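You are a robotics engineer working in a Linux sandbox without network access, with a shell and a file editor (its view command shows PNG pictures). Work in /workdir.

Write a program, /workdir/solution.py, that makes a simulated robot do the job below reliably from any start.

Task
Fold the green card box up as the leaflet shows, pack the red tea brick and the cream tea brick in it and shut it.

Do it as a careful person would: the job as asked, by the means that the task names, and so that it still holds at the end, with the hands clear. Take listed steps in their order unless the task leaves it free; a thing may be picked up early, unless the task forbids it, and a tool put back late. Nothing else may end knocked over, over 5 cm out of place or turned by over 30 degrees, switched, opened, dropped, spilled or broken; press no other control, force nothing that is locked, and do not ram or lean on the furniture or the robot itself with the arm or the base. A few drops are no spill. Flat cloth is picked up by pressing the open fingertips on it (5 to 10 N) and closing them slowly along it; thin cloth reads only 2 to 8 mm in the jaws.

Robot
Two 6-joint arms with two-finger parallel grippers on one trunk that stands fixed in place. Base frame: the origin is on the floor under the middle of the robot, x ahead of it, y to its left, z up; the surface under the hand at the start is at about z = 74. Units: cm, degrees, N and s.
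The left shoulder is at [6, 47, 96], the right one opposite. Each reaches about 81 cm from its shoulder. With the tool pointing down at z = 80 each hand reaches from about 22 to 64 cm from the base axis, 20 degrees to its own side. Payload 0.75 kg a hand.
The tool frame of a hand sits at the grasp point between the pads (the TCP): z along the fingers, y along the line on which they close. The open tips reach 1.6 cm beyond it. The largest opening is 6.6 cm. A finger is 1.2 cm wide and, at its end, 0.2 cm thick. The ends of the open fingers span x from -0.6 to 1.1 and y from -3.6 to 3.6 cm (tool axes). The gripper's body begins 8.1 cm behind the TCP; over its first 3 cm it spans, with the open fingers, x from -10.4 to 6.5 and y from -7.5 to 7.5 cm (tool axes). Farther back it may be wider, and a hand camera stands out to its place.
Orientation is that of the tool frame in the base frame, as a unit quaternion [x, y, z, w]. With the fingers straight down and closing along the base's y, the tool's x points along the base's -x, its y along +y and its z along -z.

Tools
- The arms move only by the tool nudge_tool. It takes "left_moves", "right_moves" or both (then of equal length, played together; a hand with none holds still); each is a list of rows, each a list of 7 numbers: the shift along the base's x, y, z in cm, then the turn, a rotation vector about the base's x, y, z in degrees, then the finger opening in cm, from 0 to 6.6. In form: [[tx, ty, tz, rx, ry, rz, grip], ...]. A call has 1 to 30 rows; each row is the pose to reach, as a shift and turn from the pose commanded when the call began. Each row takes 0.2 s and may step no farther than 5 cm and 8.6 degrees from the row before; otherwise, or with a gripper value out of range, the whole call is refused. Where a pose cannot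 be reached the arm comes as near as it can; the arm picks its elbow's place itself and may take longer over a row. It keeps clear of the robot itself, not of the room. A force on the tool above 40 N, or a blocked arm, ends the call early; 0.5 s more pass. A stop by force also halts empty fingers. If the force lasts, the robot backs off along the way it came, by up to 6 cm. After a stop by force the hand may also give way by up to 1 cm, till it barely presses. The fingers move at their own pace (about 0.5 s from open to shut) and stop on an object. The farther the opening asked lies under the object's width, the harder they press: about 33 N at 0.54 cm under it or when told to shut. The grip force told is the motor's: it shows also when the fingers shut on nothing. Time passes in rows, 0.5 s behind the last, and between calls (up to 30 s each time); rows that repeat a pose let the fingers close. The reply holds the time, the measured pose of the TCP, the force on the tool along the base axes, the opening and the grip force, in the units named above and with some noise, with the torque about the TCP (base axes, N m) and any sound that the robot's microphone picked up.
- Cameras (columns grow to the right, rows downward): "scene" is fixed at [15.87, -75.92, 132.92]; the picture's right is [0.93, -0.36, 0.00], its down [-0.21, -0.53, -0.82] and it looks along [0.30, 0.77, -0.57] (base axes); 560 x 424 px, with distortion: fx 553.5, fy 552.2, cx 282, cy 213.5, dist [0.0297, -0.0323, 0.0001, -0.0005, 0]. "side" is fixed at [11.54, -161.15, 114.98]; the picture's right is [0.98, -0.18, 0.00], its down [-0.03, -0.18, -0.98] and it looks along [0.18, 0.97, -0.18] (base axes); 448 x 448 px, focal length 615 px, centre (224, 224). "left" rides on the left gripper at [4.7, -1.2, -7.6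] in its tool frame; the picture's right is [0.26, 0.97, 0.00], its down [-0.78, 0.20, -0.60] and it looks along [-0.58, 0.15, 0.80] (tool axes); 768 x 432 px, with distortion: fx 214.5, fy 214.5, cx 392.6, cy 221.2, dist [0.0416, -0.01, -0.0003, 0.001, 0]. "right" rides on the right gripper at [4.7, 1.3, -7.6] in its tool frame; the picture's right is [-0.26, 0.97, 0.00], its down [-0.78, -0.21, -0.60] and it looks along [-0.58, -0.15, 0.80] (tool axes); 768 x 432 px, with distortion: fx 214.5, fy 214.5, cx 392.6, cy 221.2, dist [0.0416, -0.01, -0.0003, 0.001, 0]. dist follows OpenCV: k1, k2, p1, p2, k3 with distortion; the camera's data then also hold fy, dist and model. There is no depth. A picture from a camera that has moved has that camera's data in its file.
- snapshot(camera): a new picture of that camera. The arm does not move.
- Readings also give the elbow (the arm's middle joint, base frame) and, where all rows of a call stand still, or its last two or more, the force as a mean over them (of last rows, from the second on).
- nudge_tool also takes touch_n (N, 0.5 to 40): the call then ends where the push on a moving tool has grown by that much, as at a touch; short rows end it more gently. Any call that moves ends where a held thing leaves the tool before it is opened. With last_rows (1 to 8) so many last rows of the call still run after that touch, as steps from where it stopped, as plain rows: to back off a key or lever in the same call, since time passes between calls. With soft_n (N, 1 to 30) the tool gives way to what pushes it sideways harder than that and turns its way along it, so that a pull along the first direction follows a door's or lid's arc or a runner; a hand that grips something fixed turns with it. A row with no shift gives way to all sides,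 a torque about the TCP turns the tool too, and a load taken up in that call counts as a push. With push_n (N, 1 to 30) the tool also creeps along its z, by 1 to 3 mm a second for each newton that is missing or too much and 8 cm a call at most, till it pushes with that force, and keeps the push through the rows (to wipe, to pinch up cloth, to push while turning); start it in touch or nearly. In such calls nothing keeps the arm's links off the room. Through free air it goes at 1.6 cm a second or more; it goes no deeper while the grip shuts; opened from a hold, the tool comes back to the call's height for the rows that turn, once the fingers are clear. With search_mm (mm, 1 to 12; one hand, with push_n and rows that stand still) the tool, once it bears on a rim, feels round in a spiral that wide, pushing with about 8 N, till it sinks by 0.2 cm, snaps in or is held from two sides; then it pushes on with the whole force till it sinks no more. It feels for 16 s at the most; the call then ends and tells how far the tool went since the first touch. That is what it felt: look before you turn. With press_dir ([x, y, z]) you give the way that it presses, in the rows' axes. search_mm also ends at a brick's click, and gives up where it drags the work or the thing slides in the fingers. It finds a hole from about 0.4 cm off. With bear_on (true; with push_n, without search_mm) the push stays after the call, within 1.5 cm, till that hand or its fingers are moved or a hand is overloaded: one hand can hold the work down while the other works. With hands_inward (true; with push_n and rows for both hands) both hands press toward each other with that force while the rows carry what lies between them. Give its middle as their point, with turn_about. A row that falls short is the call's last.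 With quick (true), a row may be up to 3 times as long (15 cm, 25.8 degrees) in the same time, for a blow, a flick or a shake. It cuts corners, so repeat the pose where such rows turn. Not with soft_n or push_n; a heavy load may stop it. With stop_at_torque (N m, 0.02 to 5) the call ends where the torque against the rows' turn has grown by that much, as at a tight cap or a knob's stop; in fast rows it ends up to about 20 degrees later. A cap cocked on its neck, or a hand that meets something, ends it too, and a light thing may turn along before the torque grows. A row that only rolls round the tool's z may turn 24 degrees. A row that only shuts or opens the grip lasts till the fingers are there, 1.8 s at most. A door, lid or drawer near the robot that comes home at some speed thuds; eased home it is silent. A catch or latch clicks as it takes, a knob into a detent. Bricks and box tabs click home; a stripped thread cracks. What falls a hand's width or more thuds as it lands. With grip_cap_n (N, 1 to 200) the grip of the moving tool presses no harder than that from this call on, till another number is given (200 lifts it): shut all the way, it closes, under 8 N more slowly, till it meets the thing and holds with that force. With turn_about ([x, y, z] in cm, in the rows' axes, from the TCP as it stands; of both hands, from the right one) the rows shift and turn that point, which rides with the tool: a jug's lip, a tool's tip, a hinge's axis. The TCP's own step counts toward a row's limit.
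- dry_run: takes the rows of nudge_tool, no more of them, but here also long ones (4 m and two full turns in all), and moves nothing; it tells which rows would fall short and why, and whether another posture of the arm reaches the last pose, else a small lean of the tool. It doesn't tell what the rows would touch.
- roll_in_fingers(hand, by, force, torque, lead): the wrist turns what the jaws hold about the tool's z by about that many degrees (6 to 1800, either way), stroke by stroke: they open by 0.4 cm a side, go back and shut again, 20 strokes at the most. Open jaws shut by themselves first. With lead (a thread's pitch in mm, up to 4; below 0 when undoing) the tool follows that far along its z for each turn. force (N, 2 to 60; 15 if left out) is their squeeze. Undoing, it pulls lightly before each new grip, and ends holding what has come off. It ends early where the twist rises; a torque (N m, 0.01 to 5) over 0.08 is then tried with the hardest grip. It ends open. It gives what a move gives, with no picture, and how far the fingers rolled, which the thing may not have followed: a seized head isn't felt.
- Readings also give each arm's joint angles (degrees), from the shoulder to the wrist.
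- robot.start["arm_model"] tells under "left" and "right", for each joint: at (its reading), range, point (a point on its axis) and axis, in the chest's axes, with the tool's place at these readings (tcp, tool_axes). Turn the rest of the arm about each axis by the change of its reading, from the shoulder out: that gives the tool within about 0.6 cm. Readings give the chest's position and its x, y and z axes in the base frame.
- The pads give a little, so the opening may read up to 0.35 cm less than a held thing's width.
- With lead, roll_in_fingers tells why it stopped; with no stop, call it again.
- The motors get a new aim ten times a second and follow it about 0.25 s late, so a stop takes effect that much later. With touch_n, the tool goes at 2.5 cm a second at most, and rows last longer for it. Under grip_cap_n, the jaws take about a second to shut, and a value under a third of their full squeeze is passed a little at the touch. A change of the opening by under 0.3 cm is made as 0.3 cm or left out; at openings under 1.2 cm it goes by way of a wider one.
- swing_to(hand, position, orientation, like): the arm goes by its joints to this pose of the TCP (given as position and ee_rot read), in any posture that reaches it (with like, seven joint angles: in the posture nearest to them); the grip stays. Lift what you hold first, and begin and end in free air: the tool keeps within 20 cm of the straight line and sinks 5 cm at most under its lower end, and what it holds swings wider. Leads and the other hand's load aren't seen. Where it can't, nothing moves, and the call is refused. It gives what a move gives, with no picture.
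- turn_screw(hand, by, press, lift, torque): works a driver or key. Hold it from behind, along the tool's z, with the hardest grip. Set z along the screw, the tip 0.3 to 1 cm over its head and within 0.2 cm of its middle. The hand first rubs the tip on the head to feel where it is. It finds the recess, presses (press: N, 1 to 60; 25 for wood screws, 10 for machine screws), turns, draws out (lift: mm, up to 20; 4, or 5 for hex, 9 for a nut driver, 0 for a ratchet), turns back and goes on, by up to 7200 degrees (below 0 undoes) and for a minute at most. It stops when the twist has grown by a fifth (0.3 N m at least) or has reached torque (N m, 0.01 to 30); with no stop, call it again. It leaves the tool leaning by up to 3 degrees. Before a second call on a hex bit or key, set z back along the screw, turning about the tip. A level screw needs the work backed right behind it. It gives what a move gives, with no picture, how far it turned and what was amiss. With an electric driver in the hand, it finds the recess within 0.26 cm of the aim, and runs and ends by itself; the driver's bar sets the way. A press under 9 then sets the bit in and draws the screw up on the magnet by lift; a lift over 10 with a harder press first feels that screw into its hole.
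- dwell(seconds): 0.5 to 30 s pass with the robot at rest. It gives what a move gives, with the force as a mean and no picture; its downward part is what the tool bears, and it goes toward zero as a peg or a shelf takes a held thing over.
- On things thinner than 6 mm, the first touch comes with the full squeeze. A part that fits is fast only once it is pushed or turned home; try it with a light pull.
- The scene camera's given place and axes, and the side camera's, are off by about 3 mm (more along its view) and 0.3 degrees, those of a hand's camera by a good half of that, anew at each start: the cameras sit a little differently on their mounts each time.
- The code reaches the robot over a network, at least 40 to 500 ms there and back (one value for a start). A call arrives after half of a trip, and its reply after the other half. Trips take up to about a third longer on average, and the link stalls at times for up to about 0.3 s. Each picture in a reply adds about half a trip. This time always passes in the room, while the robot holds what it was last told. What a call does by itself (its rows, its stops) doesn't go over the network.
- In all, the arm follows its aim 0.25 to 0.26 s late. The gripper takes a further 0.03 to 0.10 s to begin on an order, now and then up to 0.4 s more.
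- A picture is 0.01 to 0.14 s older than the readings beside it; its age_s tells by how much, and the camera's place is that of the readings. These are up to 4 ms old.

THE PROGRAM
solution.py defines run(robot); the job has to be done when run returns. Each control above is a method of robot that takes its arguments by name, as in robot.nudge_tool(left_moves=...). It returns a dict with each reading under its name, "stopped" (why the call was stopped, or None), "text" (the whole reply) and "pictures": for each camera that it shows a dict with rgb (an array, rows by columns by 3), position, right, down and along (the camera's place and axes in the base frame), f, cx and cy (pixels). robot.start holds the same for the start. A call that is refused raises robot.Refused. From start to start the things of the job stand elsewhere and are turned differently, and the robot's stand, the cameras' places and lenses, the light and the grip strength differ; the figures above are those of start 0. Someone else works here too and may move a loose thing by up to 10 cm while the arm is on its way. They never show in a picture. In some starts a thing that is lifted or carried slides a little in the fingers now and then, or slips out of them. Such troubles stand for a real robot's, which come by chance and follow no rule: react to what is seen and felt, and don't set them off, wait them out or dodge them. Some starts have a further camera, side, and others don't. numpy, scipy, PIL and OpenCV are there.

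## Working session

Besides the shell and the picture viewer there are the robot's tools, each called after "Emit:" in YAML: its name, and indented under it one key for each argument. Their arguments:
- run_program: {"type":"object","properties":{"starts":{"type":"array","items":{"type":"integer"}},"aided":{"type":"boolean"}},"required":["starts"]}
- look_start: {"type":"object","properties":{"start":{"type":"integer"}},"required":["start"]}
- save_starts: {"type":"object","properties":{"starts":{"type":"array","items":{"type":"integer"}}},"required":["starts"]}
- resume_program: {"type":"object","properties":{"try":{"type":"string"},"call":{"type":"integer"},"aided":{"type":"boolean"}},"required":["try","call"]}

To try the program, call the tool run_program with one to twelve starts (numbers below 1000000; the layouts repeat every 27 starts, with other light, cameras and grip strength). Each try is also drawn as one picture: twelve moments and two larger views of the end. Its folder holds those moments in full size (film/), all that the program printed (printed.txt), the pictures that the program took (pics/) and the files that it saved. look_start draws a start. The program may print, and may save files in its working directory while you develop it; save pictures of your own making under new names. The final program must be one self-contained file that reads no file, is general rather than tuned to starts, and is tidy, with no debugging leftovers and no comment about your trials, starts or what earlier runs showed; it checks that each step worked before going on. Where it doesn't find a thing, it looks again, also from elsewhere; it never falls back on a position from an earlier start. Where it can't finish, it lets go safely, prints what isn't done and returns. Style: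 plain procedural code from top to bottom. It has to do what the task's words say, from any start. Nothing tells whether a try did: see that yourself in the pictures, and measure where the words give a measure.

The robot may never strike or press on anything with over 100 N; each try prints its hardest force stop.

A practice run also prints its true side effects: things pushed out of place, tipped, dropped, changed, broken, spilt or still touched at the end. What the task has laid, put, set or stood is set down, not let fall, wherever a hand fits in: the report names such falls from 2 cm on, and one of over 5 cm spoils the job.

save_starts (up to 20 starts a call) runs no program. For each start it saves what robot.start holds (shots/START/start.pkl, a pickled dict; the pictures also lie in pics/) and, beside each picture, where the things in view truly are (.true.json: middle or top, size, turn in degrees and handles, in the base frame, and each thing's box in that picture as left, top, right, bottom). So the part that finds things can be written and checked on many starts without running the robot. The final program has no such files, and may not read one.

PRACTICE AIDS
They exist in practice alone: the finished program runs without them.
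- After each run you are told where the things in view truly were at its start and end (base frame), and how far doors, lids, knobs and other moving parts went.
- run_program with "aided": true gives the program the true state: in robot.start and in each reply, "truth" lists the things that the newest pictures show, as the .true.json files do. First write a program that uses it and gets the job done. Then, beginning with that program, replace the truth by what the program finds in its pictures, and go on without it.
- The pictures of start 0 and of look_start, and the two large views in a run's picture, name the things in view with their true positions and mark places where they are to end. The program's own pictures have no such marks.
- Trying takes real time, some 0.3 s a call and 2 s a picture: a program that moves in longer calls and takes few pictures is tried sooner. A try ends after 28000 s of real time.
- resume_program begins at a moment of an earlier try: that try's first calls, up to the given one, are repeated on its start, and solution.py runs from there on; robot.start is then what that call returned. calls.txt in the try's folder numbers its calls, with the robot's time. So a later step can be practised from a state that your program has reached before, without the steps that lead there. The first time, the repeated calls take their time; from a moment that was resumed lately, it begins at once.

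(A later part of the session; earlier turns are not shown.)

```bash
cd /workdir && cat solution.py && wc -l src/*.py dev/*.py
```

```text
import sys; sys.path.insert(0,'/workdir/dev')
from h import *
def run(robot):
    restore(robot,45,268); hand=h='right'; style=(-1,32)
    hem(h,style); look(h); mark('hemmed')
    way=[behind_wall(style,a) for a in (9,50,88)]+[rolling(style,75)]
    unpin('left'); pin('left',plan_pin('left',[(-1.5,4),(-3,4)],way)[1],18)
    raise_front(h,style); mark('up')
    roll(h,style); mark('rolled')
    latch(h,style)
    go(h,grip=3.5); go(h,*clamping(style,3.5,0,8));  peek('open',(h,'scene'),use=True); mark('front')
   64 src/10_base.py
  208 src/20_arm.py
  100 src/30_box.py
  184 src/40_see.py
   50 src/45_room.py
   62 src/50_moves.py
  149 src/60_fold.py
   79 src/62_ears.py
   26 src/65_carry.py
  134 src/70_front.py
   39 dev/calib1.py
   16 dev/calib2.py
   36 dev/calib3.py
   22 dev/cam.py
   30 dev/fric.py
   24 dev/fric2.py
   57 dev/geom.py
   72 dev/h.py
    7 dev/jtrace.py
   91 dev/lib.py
   17 dev/maps.py
  116 dev/old_60_fold.py
   28 dev/rec.py
   23 dev/show.py
   31 dev/stiff.py
    5 dev/sub.py
   12 dev/t1.py
    6 dev/t10.py
   15 dev/t2.py
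   13 dev/t3.py
   11 dev/t4.py
   10 dev/t5.py
    9 dev/t6.py
   10 dev/t7.py
   21 dev/t8.py
    7 dev/t9.py
    9 dev/trace.py
  111 dev/vis.py
 1904 total
```

```bash
cd /workdir && cat src/10_base.py src/20_arm.py src/30_box.py
```

```text
"""Folds the green card box as the leaflet shows, packs the two tea bricks and shuts it.

Lengths are in cm, angles in degrees, forces in N.  Places on the box are given as (u, v, h):
u toward its front wall, v along that wall, h above the table.
"""
import re

import cv2
import numpy as np
from scipy.spatial.transform import Rotation

TABLE = 74.0
HANDS = ('left', 'right')
EX, EY, EZ = np.eye(3)
RAD = np.pi / 180

# What is known: box pose and crease angles, each arm's joint offsets, each camera's mounting error.
BOX = slice(0, 17)
OFFSET = {'left': slice(17, 23), 'right': slice(23, 29)}
MOUNT = {name: slice(29 + 6 * k, 35 + 6 * k) for k, name in enumerate(('left', 'right', 'scene', 'side'))}
X = np.zeros(53)
COV = np.zeros((53, 53))
NOW = {}
ARM = {hand: {} for hand in HANDS}


class GiveUp(Exception):
    """A step that could not be done."""


# ---------------------------------------------------------------- geometry

def unit(v):
    return np.asarray(v, float) / np.linalg.norm(v)


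def turn(vector):
    return cv2.Rodrigues(np.asarray(vector, float) * RAD)[0]


def turn_of(M):
    return Rotation.from_matrix(M).as_rotvec() / RAD


def wrap(angle):
    return (angle + 180) % 360 - 180


def heading(angle):
    return np.array([np.cos(angle * RAD), np.sin(angle * RAD), 0.0])


def axes(along, jaws):
    """Tool axes with the fingers along one direction, closing as near as can be along the other."""
    z = unit(along)
    y = unit(jaws - z * (jaws @ z))
    return np.column_stack([np.cross(y, z), y, z])


def leaning(azimuth, tilt, roll=0):
    """Fingers tilted from straight down toward an azimuth; at roll 0 the camera is on the low side."""
    return turn(EZ * azimuth) @ turn(-EY * tilt) @ np.diag([-1.0, 1, -1]) @ turn(EZ * roll)


# ---------------------------------------------------------------- the arms

UPPER_ARM, FOREARM, HAND, ELBOW_SET = 30.59, 30.0, 20.0, 11.31
STIFFNESS = np.array([90, 310, 280, 75, 105, 23]) * RAD   # N m a degree
FRICTION = np.array([0.17, 0.75, 0.48, 0.08, 0.08, 0.25])  # degrees that a joint trails its command
JOINT_LOW = np.array([-170, -95, 20, -150, 12, -168])
JOINT_HIGH = np.array([170, 64, 160, 150, 120, 168])
WRIST_TO_TOOL = np.array([[0, 0, 1.0], [0, 1, 0], [-1, 0, 0]])


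def joints(hand, p, M):
    """Joint angles for a tool pose; beyond reach they are those of the stretched arm."""
    w = p - HAND * M[:, 2] - ARM[hand]['shoulder']
    out, far = np.hypot(w[0], w[1]), min(np.linalg.norm(w), UPPER_ARM + FOREARM - 1e-3)
    waist = np.arctan2(w[1], w[0]) / RAD
    rise = np.arctan2(w[2], out) + np.arccos((UPPER_ARM ** 2 + far ** 2 - FOREARM ** 2) / (2 * UPPER_ARM * far))
    pitch = np.arctan2(w[2] - UPPER_ARM * np.sin(rise), out - UPPER_ARM * np.cos(rise)) / RAD
    shoulder = 90 - rise / RAD - ELBOW_SET
    N = (turn(EZ * waist) @ turn(-EY * pitch)).T @ M @ WRIST_TO_TOOL.T
    wrist = np.array([np.arctan2(N[1, 0], -N[2, 0]), np.arccos(np.clip(N[0, 0], -1, 1)), np.arctan2(N[0, 1], N[0, 2])])
    return np.r_[waist, shoulder, 90 - pitch - shoulder, wrist / RAD]


def chain(hand, q):
    """Tool pose, and each joint's axis and a point on it."""
    shoulder = ARM[hand]['shoulder']
    A = turn(EZ * q[0])
    elbow = shoulder + UPPER_ARM * (A @ turn(EY * (q[1] + ELBOW_SET)))[:, 2]
    B = A @ turn(EY * (q[1] + q[2] - 90)) @ turn(EX * q[3])
    wrist = elbow + FOREARM * B[:, 0]
    M = B @ turn(EY * q[4]) @ turn(EX * q[5]) @ WRIST_TO_TOOL
    return (wrist + HAND * M[:, 2], M, np.array([EZ, A[:, 1], A[:, 1], B[:, 0], B[:, 1], M[:, 2]]),
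            np.array([shoulder, shoulder, elbow, wrist, wrist, wrist]))


def margin(hand, way):
    """Degrees left to the nearest joint limit along a way through (place, axes, ...)."""
    q = np.unwrap([joints(hand, p, M) for p, M, *_ in way], period=360, axis=0)
    return min((q - JOINT_LOW).min(), (JOINT_HIGH - q).min())


def give(hand, q, force):
    """How far the joints yield when the pushing spot of the tool pushes with a force."""
    p, M, axis, point = chain(hand, q)
    return np.cross(axis, p + M @ ARM[hand]['spot'] - point) @ force / 100 / STIFFNESS


def sag(hand, q):
    _, M, _, point = chain(hand, q)
    out = (point[[2, 3]] - point[0]) @ heading(q[0])
    hand_out = out[1] + 10 * M[:, 2] @ heading(q[0])
    return np.array([0, 0.018 * out[0] + 0.015 * hand_out, 0.018 * (hand_out - out[0]), 0, 0, 0])


def read_joints(hand):
    reply = NOW['reply']
    return joints(hand, np.array(reply[hand + '_position']), Rotation.from_quat(reply[hand + '_ee_rot']).as_matrix())


def tool(hand):
    """Where the tool truly is."""
    return chain(hand, read_joints(hand) + X[OFFSET[hand]])[:2]


def opening(hand):
    return NOW['reply'][hand + '_grip_width']


def forget_command(hand):
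    """Takes up the pose where the arm stands as the one aimed at."""
    q = read_joints(hand)
    ARM[hand].update(aim=q, slack=np.zeros(6), trim=np.zeros(6), push=np.zeros(3),
                     command=chain(hand, q - sag(hand, q))[:2], unsure=np.diag([0.5] * 3 + [0.8] * 3) ** 2)


def recall_command(hand):
    """After a move through free air: corrects the copy kept of the commanded pose by where the arm came to."""
    arm = ARM[hand]
    (p, M), read = arm['command'], read_joints(hand)
    q = joints(hand, p, M)
    _, _, axis, point = chain(hand, q)
    change = np.linalg.inv(np.vstack([np.cross(axis, p - point).T * RAD, M.T @ axis.T]))
    noise = np.diag(0.25 + FRICTION * (1.3 - np.abs(arm['slack']))) ** 2
    gain = arm['unsure'] @ change.T @ np.linalg.inv(change @ arm['unsure'] @ change.T + noise)
    step = gain @ wrap(read - q - sag(hand, read) + FRICTION * arm['slack'])
    arm['command'] = p + step[:3], M @ turn(step[3:])
    arm['unsure'] = arm['unsure'] - gain @ change @ arm['unsure'] + np.diag([0.02] * 3 + [0.04] * 3) ** 2


def command_for(hand, q, push):
    """The pose to command so that the arm, with its sag and friction, comes to q and pushes as asked."""
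    arm = ARM[hand]
    load = give(hand, q, push)
    step = q - arm['aim'] + load - give(hand, q, arm['push'])
    arm['slack'] = np.clip(arm['slack'] + step / 0.06, -1, 1)
    arm['aim'], arm['push'] = q, push
    slack = np.where(arm['slack'] * load < -0.1, 0, arm['slack'])
    return chain(hand, q + load + arm['trim'] + FRICTION * slack - sag(hand, q))[:2]


def send(hand, poses, carrying=False, **options):
    """Plays a list of (place, axes, opening). False if it was ended early."""
    arm = ARM[hand]
    while poses:
        p0, M0 = arm['command']
        rows = [[float(value) for value in (*(p - p0), *turn_of(M @ M0.T), np.clip(grip, 0, 6.6))]
                for p, M, grip in poses[:30]]
        reply = NOW['reply'] = NOW['robot'].nudge_tool(**{hand + '_moves': rows}, **options)
        p, M, arm['grip'] = poses[len(rows) - 1]
        arm['command'] = p, M
        lost = re.search(r'row (\d+).*left the tool', reply['stopped'] or '')
        if lost and not carrying:
            kept = {key: arm[key] for key in ('aim', 'slack', 'push')}
            forget_command(hand)
            arm.update(kept)
            poses = poses[min(int(lost[1]), len(poses) - 1):]
            poses = between((*arm['command'], poses[0][2]), poses[0], 4.8, 8.4) + poses[1:]
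        elif reply['stopped'] or 'out of reach' in reply['text']:
            forget_command(hand)
            return False
        else:
            poses = poses[30:]
    return True


def between(a, b, pace, spin):
    """Evenly spaced (place, axes, opening) from just after a up to b."""
    rotation = turn_of(b[1] @ a[1].T)
    count = int(np.ceil(max(np.linalg.norm(b[0] - a[0]) / pace, np.linalg.norm(rotation) / spin, 1)))
    return [(a[0] + (b[0] - a[0]) * f, turn(rotation * f) @ a[1], a[2] + (b[2] - a[2]) * f)
            for f in np.arange(1, count + 1) / count]


def aimed(hand):
    """The true pose and the opening that were last aimed at."""
    return (*chain(hand, ARM[hand]['aim'] + X[OFFSET[hand]])[:2], ARM[hand]['grip'])


def run_joints(hand, path, push=None, rest=1, **options):
    """Runs along a list of (true joint angles, opening) while the push goes over to the new one."""
    arm = ARM[hand]
    old, new = arm['push'], arm['push'] if push is None else np.asarray(push, float)
    poses = [(*arm['command'], arm['grip'])]
    for k, (q, grip) in enumerate(path):
        force = old + (new - old) * (k + 1) / len(path)
        poses += between(poses[-1], (*command_for(hand, q - X[OFFSET[hand]], force), grip), 4.8, 8.4)
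    return send(hand, poses[1:] + poses[-1:] * rest, **options)


def follow(hand, way, pace=1.5, spin=5.0, **options):
    """Runs in straight lines through true (place, axes, opening); None keeps the one before."""
    poses = [aimed(hand)]
    for stop in way:
        stop = [old if new is None else new for old, new in zip(poses[-1], stop)]
        poses += between(poses[-1], stop, pace, spin)
    return run_joints(hand, [(joints(hand, p, M), grip) for p, M, grip in poses[1:]], **options)


def go(hand, p=None, M=None, grip=None, **options):
    return follow(hand, [(p, M, grip)], **options)


def shift(hand, by, **options):
    return go(hand, aimed(hand)[0] + by, **options)


def settle(hand, within=0.12, tries=3):
    """Corrects the command till the tool stands where it was aimed; each joint comes in again from the same side."""
    arm = ARM[hand]
    for _ in range(tries):
        goal, (p, M) = aimed(hand), tool(hand)
        error = wrap(arm['aim'] - read_joints(hand))
        if np.linalg.norm(goal[0] - p) < within and np.linalg.norm(turn_of(goal[1] @ M.T)) < 8 * within:
            return True
        if np.abs(error).max() > 3:
            forget_command(hand)
            go(hand, *goal)
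            continue
        arm['trim'] = np.clip(arm['trim'] + error, -2.5, 2.5)
        q, back = joints(hand, *goal[:2]), np.where(arm['slack'] < 0, 0.3, -0.3)
        run_joints(hand, [(q + back * f, goal[2]) for f in (1, 1, 0.5, 0)])
    return np.linalg.norm(aimed(hand)[0] - tool(hand)[0]) < 3 * within


def swing(hand, p, M, grip=None):
    """Goes by the joints, which is for free air."""
    start, goal = ARM[hand]['aim'] + X[OFFSET[hand]], joints(hand, p, M)
    count = int(np.ceil((np.abs(goal - start) / [3, 3, 4, 7, 7, 8]).max() + 1e-6))
    grip = ARM[hand]['grip'] if grip is None else grip
    ARM[hand]['trim'] = np.zeros(6)
    done = run_joints(hand, [(start + (goal - start) * f, grip) for f in np.arange(1, count + 1) / count], push=(0, 0, 0))
    if done:
        recall_command(hand)
    return done


def begin(robot):
    start = robot.start
    NOW.update(robot=robot, reply=start)
    for hand in HANDS:
        ARM[hand].update(shoulder=np.array(start['chest position']) + start['arm_model'][hand]['point'][1], grip=6.6,
                         spot=np.zeros(3))
        forget_command(hand)
    X[:] = 0
    COV[:] = np.diag(np.r_[np.ones(17), [0.7, 0.6, 0.7, 1.5, 1.0, 1.8] * 2,
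                           ([0.17] * 3 + [0.18] * 3) * 2, ([0.4] * 3 + [0.3] * 3) * 2] ** 2)


# ---------------------------------------------------------------- the box

CARD = 0.27


def both_sides(half):
    return half + [(u, -v) for u, v in reversed(half)]


# name: panel it hangs on, a point of its crease, the crease's axis, its outline on the flat blank
PANELS = {
    'base': (None, None, None, both_sides([(-6.9, 7.68), (6.92, 7.68)])),
    'front': ('base', (6.92, 0), (0, -1), both_sides([(6.92, 7.7), (11.02, 7.7)])),
    'top': ('front', (11.02, 0), (0, -1), both_sides([(11.02, 7.7), (11.3, 7.7), (11.3, 7.35), (11.7, 7.35)])),
    'inner': ('top', (11.7, 0), (0, -1),
              both_sides([(11.7, 7.35), (15.75, 7.1), (15.75, 5.9), (16.05, 5.8), (16.05, 2.6), (15.75, 2.5)])),
    'back': ('base', (-6.9, 0), (0, 1), both_sides([(-11.01, 7.65), (-6.9, 7.65)])),
    'lid': ('back', (-11.01, 0), (0, 1), both_sides([(-23.8, 7.25), (-11.01, 7.25)])),
    'flap': ('lid', (-23.8, 0), (0, 1), both_sides([(-27.0, 5.55), (-23.8, 6.7)]))}
SIGN = {'+': 1, '-': -1}
for tag, sign in SIGN.items():
    for name, parent, crease, axis, outline in (
            ('side', 'base', (0, 7.65), (sign, 0), [(-6.57, 7.65), (-6.57, 11.8), (6.57, 11.8), (6.57, 7.65)]),
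            ('front ear', 'side' + tag, (6.57, 7.65), (0, -1),
             [(6.57, 8.0), (6.57, 11.6), (10.2, 11.6), (12.05, 10.55), (12.05, 8.0)]),
            ('back ear', 'side' + tag, (-6.57, 7.65), (0, 1),
             [(-11.32, 7.95), (-11.32, 10.55), (-9.3, 11.6), (-6.57, 11.6), (-6.57, 7.95)]),
            ('wing', 'lid', (-11.01, 7.2), (sign, 0),
             [(-23.0, 7.2), (-21.75, 10.55), (-15.1, 10.55), (-13.8, 9.9), (-12.7, 9.1), (-11.9, 8.27), (-11.45, 7.2)])):
        PANELS[name + tag] = (parent, (crease[0], sign * crease[1]), axis, [(u, sign * v) for u, v in outline][::sign])
NAMES = list(PANELS)
ANGLE = {name: 2 + k for k, name in enumerate(NAMES) if k}
SLOTS = [[(6.27, sign * 2.4), (6.67, sign * 2.4), (6.67, sign * 6.0), (6.27, sign * 6.0)][::sign] for sign in (1, -1)]


def panel_frames(state):
    """For each panel the turn and shift that take (u, v, 0) of the flat blank to its place."""
    turns, shifts = [turn(EZ * state[2])], [np.array([state[0], state[1], TABLE + CARD / 2])]
    for name in NAMES[1:]:
        parent, crease, axis, _ = PANELS[name]
        k, crease = NAMES.index(parent), np.array([*crease, 0.0])
        fold = turn(np.array([*axis, 0.0]) * state[ANGLE[name]])
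        shifts.append(shifts[k] + turns[k] @ (crease - fold @ crease))
        turns.append(turns[k] @ fold)
    return np.array(turns), np.array(shifts)


def on_panel(name, spot, angles=()):
    """A spot of the flat blank where it would be with some creases at other angles, and its panel's axes."""
    state = X.copy()
    for crease in angles:
        state[ANGLE[crease]] = angles[crease]
    turns, shifts = panel_frames(state)
    k = NAMES.index(name)
    return turns[k] @ [*spot, 0] + shifts[k], turns[k]


def at(u, v, h):
    """A place given from the middle of the box's base."""
    return np.array([X[0], X[1], TABLE]) + toward(u, v, h)


def toward(u, v, h):
    return turn(EZ * X[2]) @ np.array([u, v, h], float)


def inside(outline, points):
    a = np.array(outline)
    b = np.roll(a, -1, 0)
    x, y = points[:, :1], points[:, 1:2]
    rise = np.where(b[:, 1] == a[:, 1], 1e-9, b[:, 1] - a[:, 1])
    crossed = ((a[:, 1] > y) != (b[:, 1] > y)) & (x < a[:, 0] + (y - a[:, 1]) * (b[:, 0] - a[:, 0]) / rise)
    return crossed.sum(1) % 2 == 1


def cut_edges(step=0.4):
    """Points along the cut edges: panel, (u, v) and the direction out of the card."""
    rows = []
    for k, name in enumerate(NAMES):
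        joined = [PANELS[other][3] for other in NAMES if PANELS[other][0] == name or PANELS[name][0] == other]
        for outline in [PANELS[name][3]] + (SLOTS if k == 0 else []):
            for a, b in zip(np.array(outline), np.roll(outline, -1, 0)):
                length = np.linalg.norm(b - a)
                out = np.array([a[1] - b[1], b[0] - a[0]]) / length
                for f in (np.arange(int(length / step)) + 0.5) / max(int(length / step), 1):
                    point = a + (b - a) * f
                    if not any(inside(other, (point + 0.08 * out)[None])[0] for other in joined):
                        rows.append([k, *point, *out])
    rows = np.array(rows)
    return rows[:, 0].astype(int), rows[:, 1:3], rows[:, 3:]


def hangs_on(name, other):
    return name is not None and (name == other or hangs_on(PANELS[name][0], other))


EDGE_PANEL, EDGE_POINT, EDGE_OUT = cut_edges()
MOVED_BY = np.array([[hangs_on(name, other) for other in NAMES[1:]] for name in NAMES])
```

```bash
cd /workdir && cat src/45_room.py src/50_moves.py src/60_fold.py
```

```text
# ---------------------------------------------------------------- keeping clear

PLATE = np.array([17.0, 83.0])  # how far ahead and how high the robot's own stand reaches
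BODY = np.array([[(-1.5, -4.0, -8.1), (3.0, 4.0, -4.5)], [(-3.0, -7.5, -11.0), (3.0, 7.5, -8.1)],
                 [(-3.0, -4.0, -23.0), (3.0, 4.0, -11.0)], [(-10.4, -2.5, -14.5), (-3.0, 2.5, -8.6)],
                 [(3.0, -2.8, -12.0), (6.5, 2.8, -7.4)]])
BODY_POINTS = np.array([point for low, high in BODY for point in block(*np.linspace(low, high, 3).T)])
SHUT_FINGERS = np.array([[(-0.5, -1.0, -1.0), (1.4, 1.0, 0.5)], [(-1.0, -1.8, -3.0), (2.1, 1.8, -1.0)],
                         [(-1.4, -2.5, -8.1), (3.0, 2.5, -3.0)]])


def gap_to_body(pose, points, boxes=BODY):
    """How far the nearest of some points is from a gripper's body."""
    local = ((points - pose[0]) @ pose[1])[:, None]
    return np.linalg.norm(local - np.clip(local, boxes[:, 0], boxes[:, 1]), axis=2).min(initial=99)


def raised_card():
    """Points along the edges of the card that stand up from the table."""
    turns, shifts = panel_frames(X)
    points = np.einsum('nij,nj->ni', turns[EDGE_PANEL, :, :2], EDGE_POINT) + shifts[EDGE_PANEL]
    return points[points[:, 2] > TABLE + 1]


def forearm(hand, pose):
    return np.linspace(*chain(hand, joints(hand, *pose[:2]))[3][2:4], 7)


def gap_between(hand, pose, other_pose):
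    """How far apart the two arms are."""
    poses = {hand: pose, other(hand): other_pose}
    bodies = [poses[name][0] + BODY_POINTS @ poses[name][1].T for name in HANDS]
    links = [forearm(name, poses[name]) for name in HANDS]
    return min(np.linalg.norm(links[0][:, None] - links[1], axis=2).min() - 7,
               *(min(gap_to_body(poses[name], bodies[1 - k]), gap_to_body(poses[name], links[1 - k]) - 3.5)
                 for k, name in enumerate(HANDS)))


def other(hand):
    return HANDS[1 - HANDS.index(hand)]


def room(hand, way, other_way=()):
    """What a way has to spare, in cm or in pairs of degrees; below 0 it will not do."""
    points = np.vstack([p + BODY_POINTS @ M.T for p, M, *_ in way])
    spare = [margin(hand, way) / 2, np.linalg.norm(np.maximum(points[:, ::2] - PLATE, 0), axis=1).min() - 1.8,
             points[:, 2].min() - TABLE - 0.8]
    if min(spare) > 0:
        spare += [gap_between(hand, pose, other_pose) - 2.5 for pose in way for other_pose in other_way]
    return min(spare)
# ---------------------------------------------------------------- simple moves

TIP = np.array([0.35, 0.0, 1.74])  # the fingers' ends in tool axes, when shut
EYE = np.array([4.7, 0.0, -7.6])
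SIGHT = np.array([-0.58, 0.0, 0.81])
SAFE = TABLE + 14


def tip_of(side, grip):
    """The end of one finger's inner face, in tool axes."""
    return TIP + EY * side * grip / 2


def own_way(hand, p):
    """The azimuth from a hand's shoulder to a place."""
    d = p - ARM[hand]['shoulder']
    return np.arctan2(d[1], d[0]) / RAD


def rise(hand, height=SAFE):
    """Draws the hand up, and back toward its shoulder as far as its reach asks."""
    p, M, _ = aimed(hand)
    if p[2] < height:
        goal = np.array([p[0], p[1], height])
        while joints(hand, goal, M)[2] < JOINT_LOW[2]:
            goal = goal - heading(own_way(hand, goal)) * 0.5
        go(hand, goal, push=(0, 0, 0), pace=2.5)


def park(hand):
    rise(hand)
    side = 1 if hand == 'left' else -1
    p = np.array([30, 30 * side, TABLE + 24])
    swing(hand, p, leaning(own_way(hand, p), 0), 6.6)


def look_at(hand, target, distance, skew=0, roll=0, tilt=0):
    """Brings a hand's camera over a place, leaning as far as its reach asks, and takes a picture."""
    while tilt < 60:
        M = leaning(own_way(hand, target) + skew, tilt, roll)
        p = target - M @ (EYE + SIGHT * distance)
        p[2] = max(p[2], TABLE + 8)
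        if margin(hand, [(p, M)]) > 3:
            break
        tilt += 3
    swing(hand, p, M, 6.6)
    return take(hand)




def drag(hand, spot, goal):
    """Presses the fingertips on a spot of the flat card and draws it to a goal."""
    M = leaning(own_way(hand, spot), 0)
    while margin(hand, [(p - M @ TIP, M) for p in (spot, goal)]) < 3 and M[2, 2] < -0.7:
        M = turn(np.cross(heading(own_way(hand, spot)), EZ) * 4) @ M
    ARM[hand]['spot'] = TIP
    swing(hand, spot - M @ TIP + EZ * 5, M, 3.0)
    go(hand, spot - M @ TIP, push=-EZ * 6)
    go(hand, goal - M @ TIP, push=-EZ * 6 + unit(goal - spot) * 2, pace=1.0)
    go(hand, push=(0, 0, 0), rest=0)
    shift(hand, EZ * 6)
# ---------------------------------------------------------------- folding panels that lie on the table

# panel: the middle of its crease, the way out to its edge, its width
STRIPS = {'flap': ((-23.8, 0), (-1, 0), 3.2), 'inner': ((11.36, 0), (1, 0), 4.39)}
for tag, sign in SIGN.items():
    STRIPS['side' + tag] = ((0, sign * 7.65), (0, sign), 4.15)
    STRIPS['wing' + tag] = ((-18.4, sign * 7.2), (0, sign), 3.35)
MOST_LEAN = 42


def ray(angle):
    return np.array([np.cos(angle * RAD), np.sin(angle * RAD)])


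def slope(name):
    """The angle between a panel and the table."""
    return sum(X[ANGLE[part]] for part in (('front', 'top', 'inner') if name == 'inner' else (name,)))


def across(out, lean, style):
    """Tool axes with the jaws across a crease. The fingers lean inward, and tilt along the crease as the style says."""
    (cos, sin), (flip, tilt) = ray(lean), style
    opens = out * cos + EZ * sin
    return turn(opens * tilt) @ axes(out * sin - EZ * cos, flip * opens)


def corner(style):
    """How much lower than the middle of a tilted fingertip its corner lies."""
    return 0.5 * abs(np.sin(style[1] * RAD))


def straddle(name, style, inset, lean, grip, lift=0.0):
    """Tool pose with one fingertip on the card inside a crease and the other, leaning up from it, outside."""
    (u, v), out, _ = STRIPS[name]
    out = toward(*out, 0)
    M = across(out, lean, style)
    height = CARD + lift + 0.2 * max(np.sin(lean * RAD), 0)
    return at(u, v, height) - out * inset - M @ tip_of(-style[0], grip) - across(out, lean, (1, 0))[:, 2] * corner(style), M, grip


def astride(name, style, angle, radius, grip):
    """Tool pose with the fingers on either face of a panel, their tips at a radius from its crease."""
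    (u, v), out, _ = STRIPS[name]
    out, (cos, sin) = toward(*out, 0), ray(angle)
    M = across(out, angle - 90, style)
    return at(u, v, CARD / 2) + (out * cos + EZ * sin) * (radius + corner(style)) - M @ TIP, M, grip


def best_style(hand, way_for):
    """The way round of the jaws and the least tilt that leave a way room enough: that room, and the style."""
    best = None
    for tilt in (0, 10, -10, 18, -18, 25, -25, 32, -32):
        for flip in (1, -1):
            spare = min(room(hand, way_for((flip, tilt))), 1.5) - 0.02 * abs(tilt)
            best = (spare, (flip, tilt)) if best is None or spare > best[0] else best
        if best[0] > 1.3 - 0.02 * abs(tilt):
            break
    return best


def fingertip(hand, side):
    p, M = tool(hand)
    return p + M @ tip_of(side, opening(hand))


def feel_flat_edge(hand, name, style, inset, grip):
    """Rolls on the outer fingertip, which stands on the table, till the inner one lands. Gives that lean."""
    lean, lowest = -(CARD / grip) / RAD - 3, np.inf
    for _ in range(9):
        ARM[hand]['spot'] = tip_of(0, grip)
        go(hand, *straddle(name, style, inset, lean, grip, -CARD - grip * np.sin(lean * RAD)), push=-EZ * 6)
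        height = fingertip(hand, style[0])[2]
        if height > lowest + 0.025:
            break
        lean, lowest = lean + 1, min(lowest, height)
    return lean - max(height - lowest, 0) / grip / RAD


def prise(hand, name, style):
    """Grips from the card inside the crease to the panel's edge, and turns the hand up about the inner fingertip."""
    (u, v), out, width = STRIPS[name]
    out, rest, flip = toward(*out, 0), slope(name), style[0]
    flat = rest < 4
    inset = min(5.8 - width * np.cos(rest * RAD), 1.2 + rest / 16)
    lean, span = -5.5 if flat else -1, inset + width * np.cos(rest * RAD)
    go(hand, *straddle(name, style, inset, lean, span + 0.7, width * np.sin(rest * RAD) + 0.9), pace=2.0)
    settle(hand)
    if flat:
        lean = feel_flat_edge(hand, name, style, inset, span + 0.7)
    ARM[hand]['spot'] = tip_of(-flip, span)
    go(hand, *straddle(name, style, inset, lean, span + 0.7), push=-EZ * 3, rest=0)
    go(hand, push=-EZ * 16, rest=0)
    lean -= 0.45
    go(hand, *straddle(name, style, inset, lean, span - 0.2)[:2], width - 1.4, push=-EZ * 17 - out * 3,
       grip_cap_n=14 if rest < 20 else 12)
    caught=(opening(hand), round(fingertip(hand,flip)[2]-fingertip(hand,-flip)[2],2))
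    follow(hand, [(*straddle(name, style, inset, lean + (MOST_LEAN - lean) * f, span - 0.2 + (width - span) * f)[:2], None)
                  for f in np.linspace(0, 1, 10)[1:]], spin=6)
    note(hand, f'prise {name} rest {rest:.0f} a {inset:.1f} lean {lean:.1f} span {span:.2f} got {caught}->{opening(hand)} f {NOW["reply"][hand+"_finger_force"]}', name)
    inset = (at(u, v, 0) - fingertip(hand, -flip)) @ out
    follow(hand, [straddle(name, style, inset, lean, grip) for lean, grip in
                  zip(np.linspace(MOST_LEAN, 30, 5), np.linspace(opening(hand), 6.2, 5))],
           push=-EZ * 5, grip_cap_n=200, rest=0)
    follow(hand, [straddle(name, style, inset, 30, 6.2, 0.5)], push=(0, 0, 0), rest=0)
    follow(hand, [straddle(name, style, inset, 30, 6.2, 5), over(name, style)], pace=2.0, spin=7)


def over(name, style):
    return straddle(name, style, 3.0, 0, 6.6, 6)


def bend(hand, name, style, goal):
    """Pinches a raised panel by its faces and turns it about its crease."""
    width, rest = STRIPS[name][2], slope(name)
    start = max(rest, 38)
    radius = max(1.1, 1.2 / np.tan(rest * RAD) + 0.3)
    goal = goal if radius < 1.4 else min(goal, 125)
    follow(hand, [astride(name, style, start, width + 2.5, 2.0), astride(name, style, rest, width + 0.5, 2.0)], pace=2.0, spin=7)
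    settle(hand, 0.2)
    go(hand, *astride(name, style, start, radius, 2.0))
    go(hand, grip=0)
    ARM[hand]['spot'] = TIP + EZ * radius
    caught=opening(hand)
    follow(hand, [astride(name, style, angle, radius, 0) for angle in np.linspace(start, goal, 18)], push=-EZ * 7, spin=7, rest=15)
    note(hand, f'bend {name} rest {rest:.0f} r {radius:.1f} got {caught}->{opening(hand)} F {NOW["reply"][hand+"_ft_force"]} want {goal}', name)
    back = 0.6 * goal - 3
    follow(hand, [astride(name, style, angle, radius, 0) for angle in np.linspace(goal, back, 9)], push=(0, 0, 0), spin=8, rest=0)
    go(hand, grip=2.4)
    follow(hand, [astride(name, style, back, width + 1, 2.4), over(name, style)], pace=2.0, spin=7)


def strip_way(name, style):
    return [astride(name, style, angle, 1.5, 0) for angle in (40, 65, 90, 115, 140)] + [straddle(name, style, 1.2, -5, 6)]


def fold_strip(hand, name, goal, enough):
    """Bends a panel up to an angle, so that it springs back to no less than enough."""
    style = best_style(hand, lambda style: strip_way(name, style))[1]
    rise(hand, TABLE + 9)
    swing(hand, *over(name, style))
    for attempt in range(6):
        look(hand)
        if slope(name) >= enough:
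            return
        if slope(name) < 33:
            prise(hand, name, style)
        else:
            bend(hand, name, style, goal)
    raise GiveUp(f'the {name} is not folded')
```

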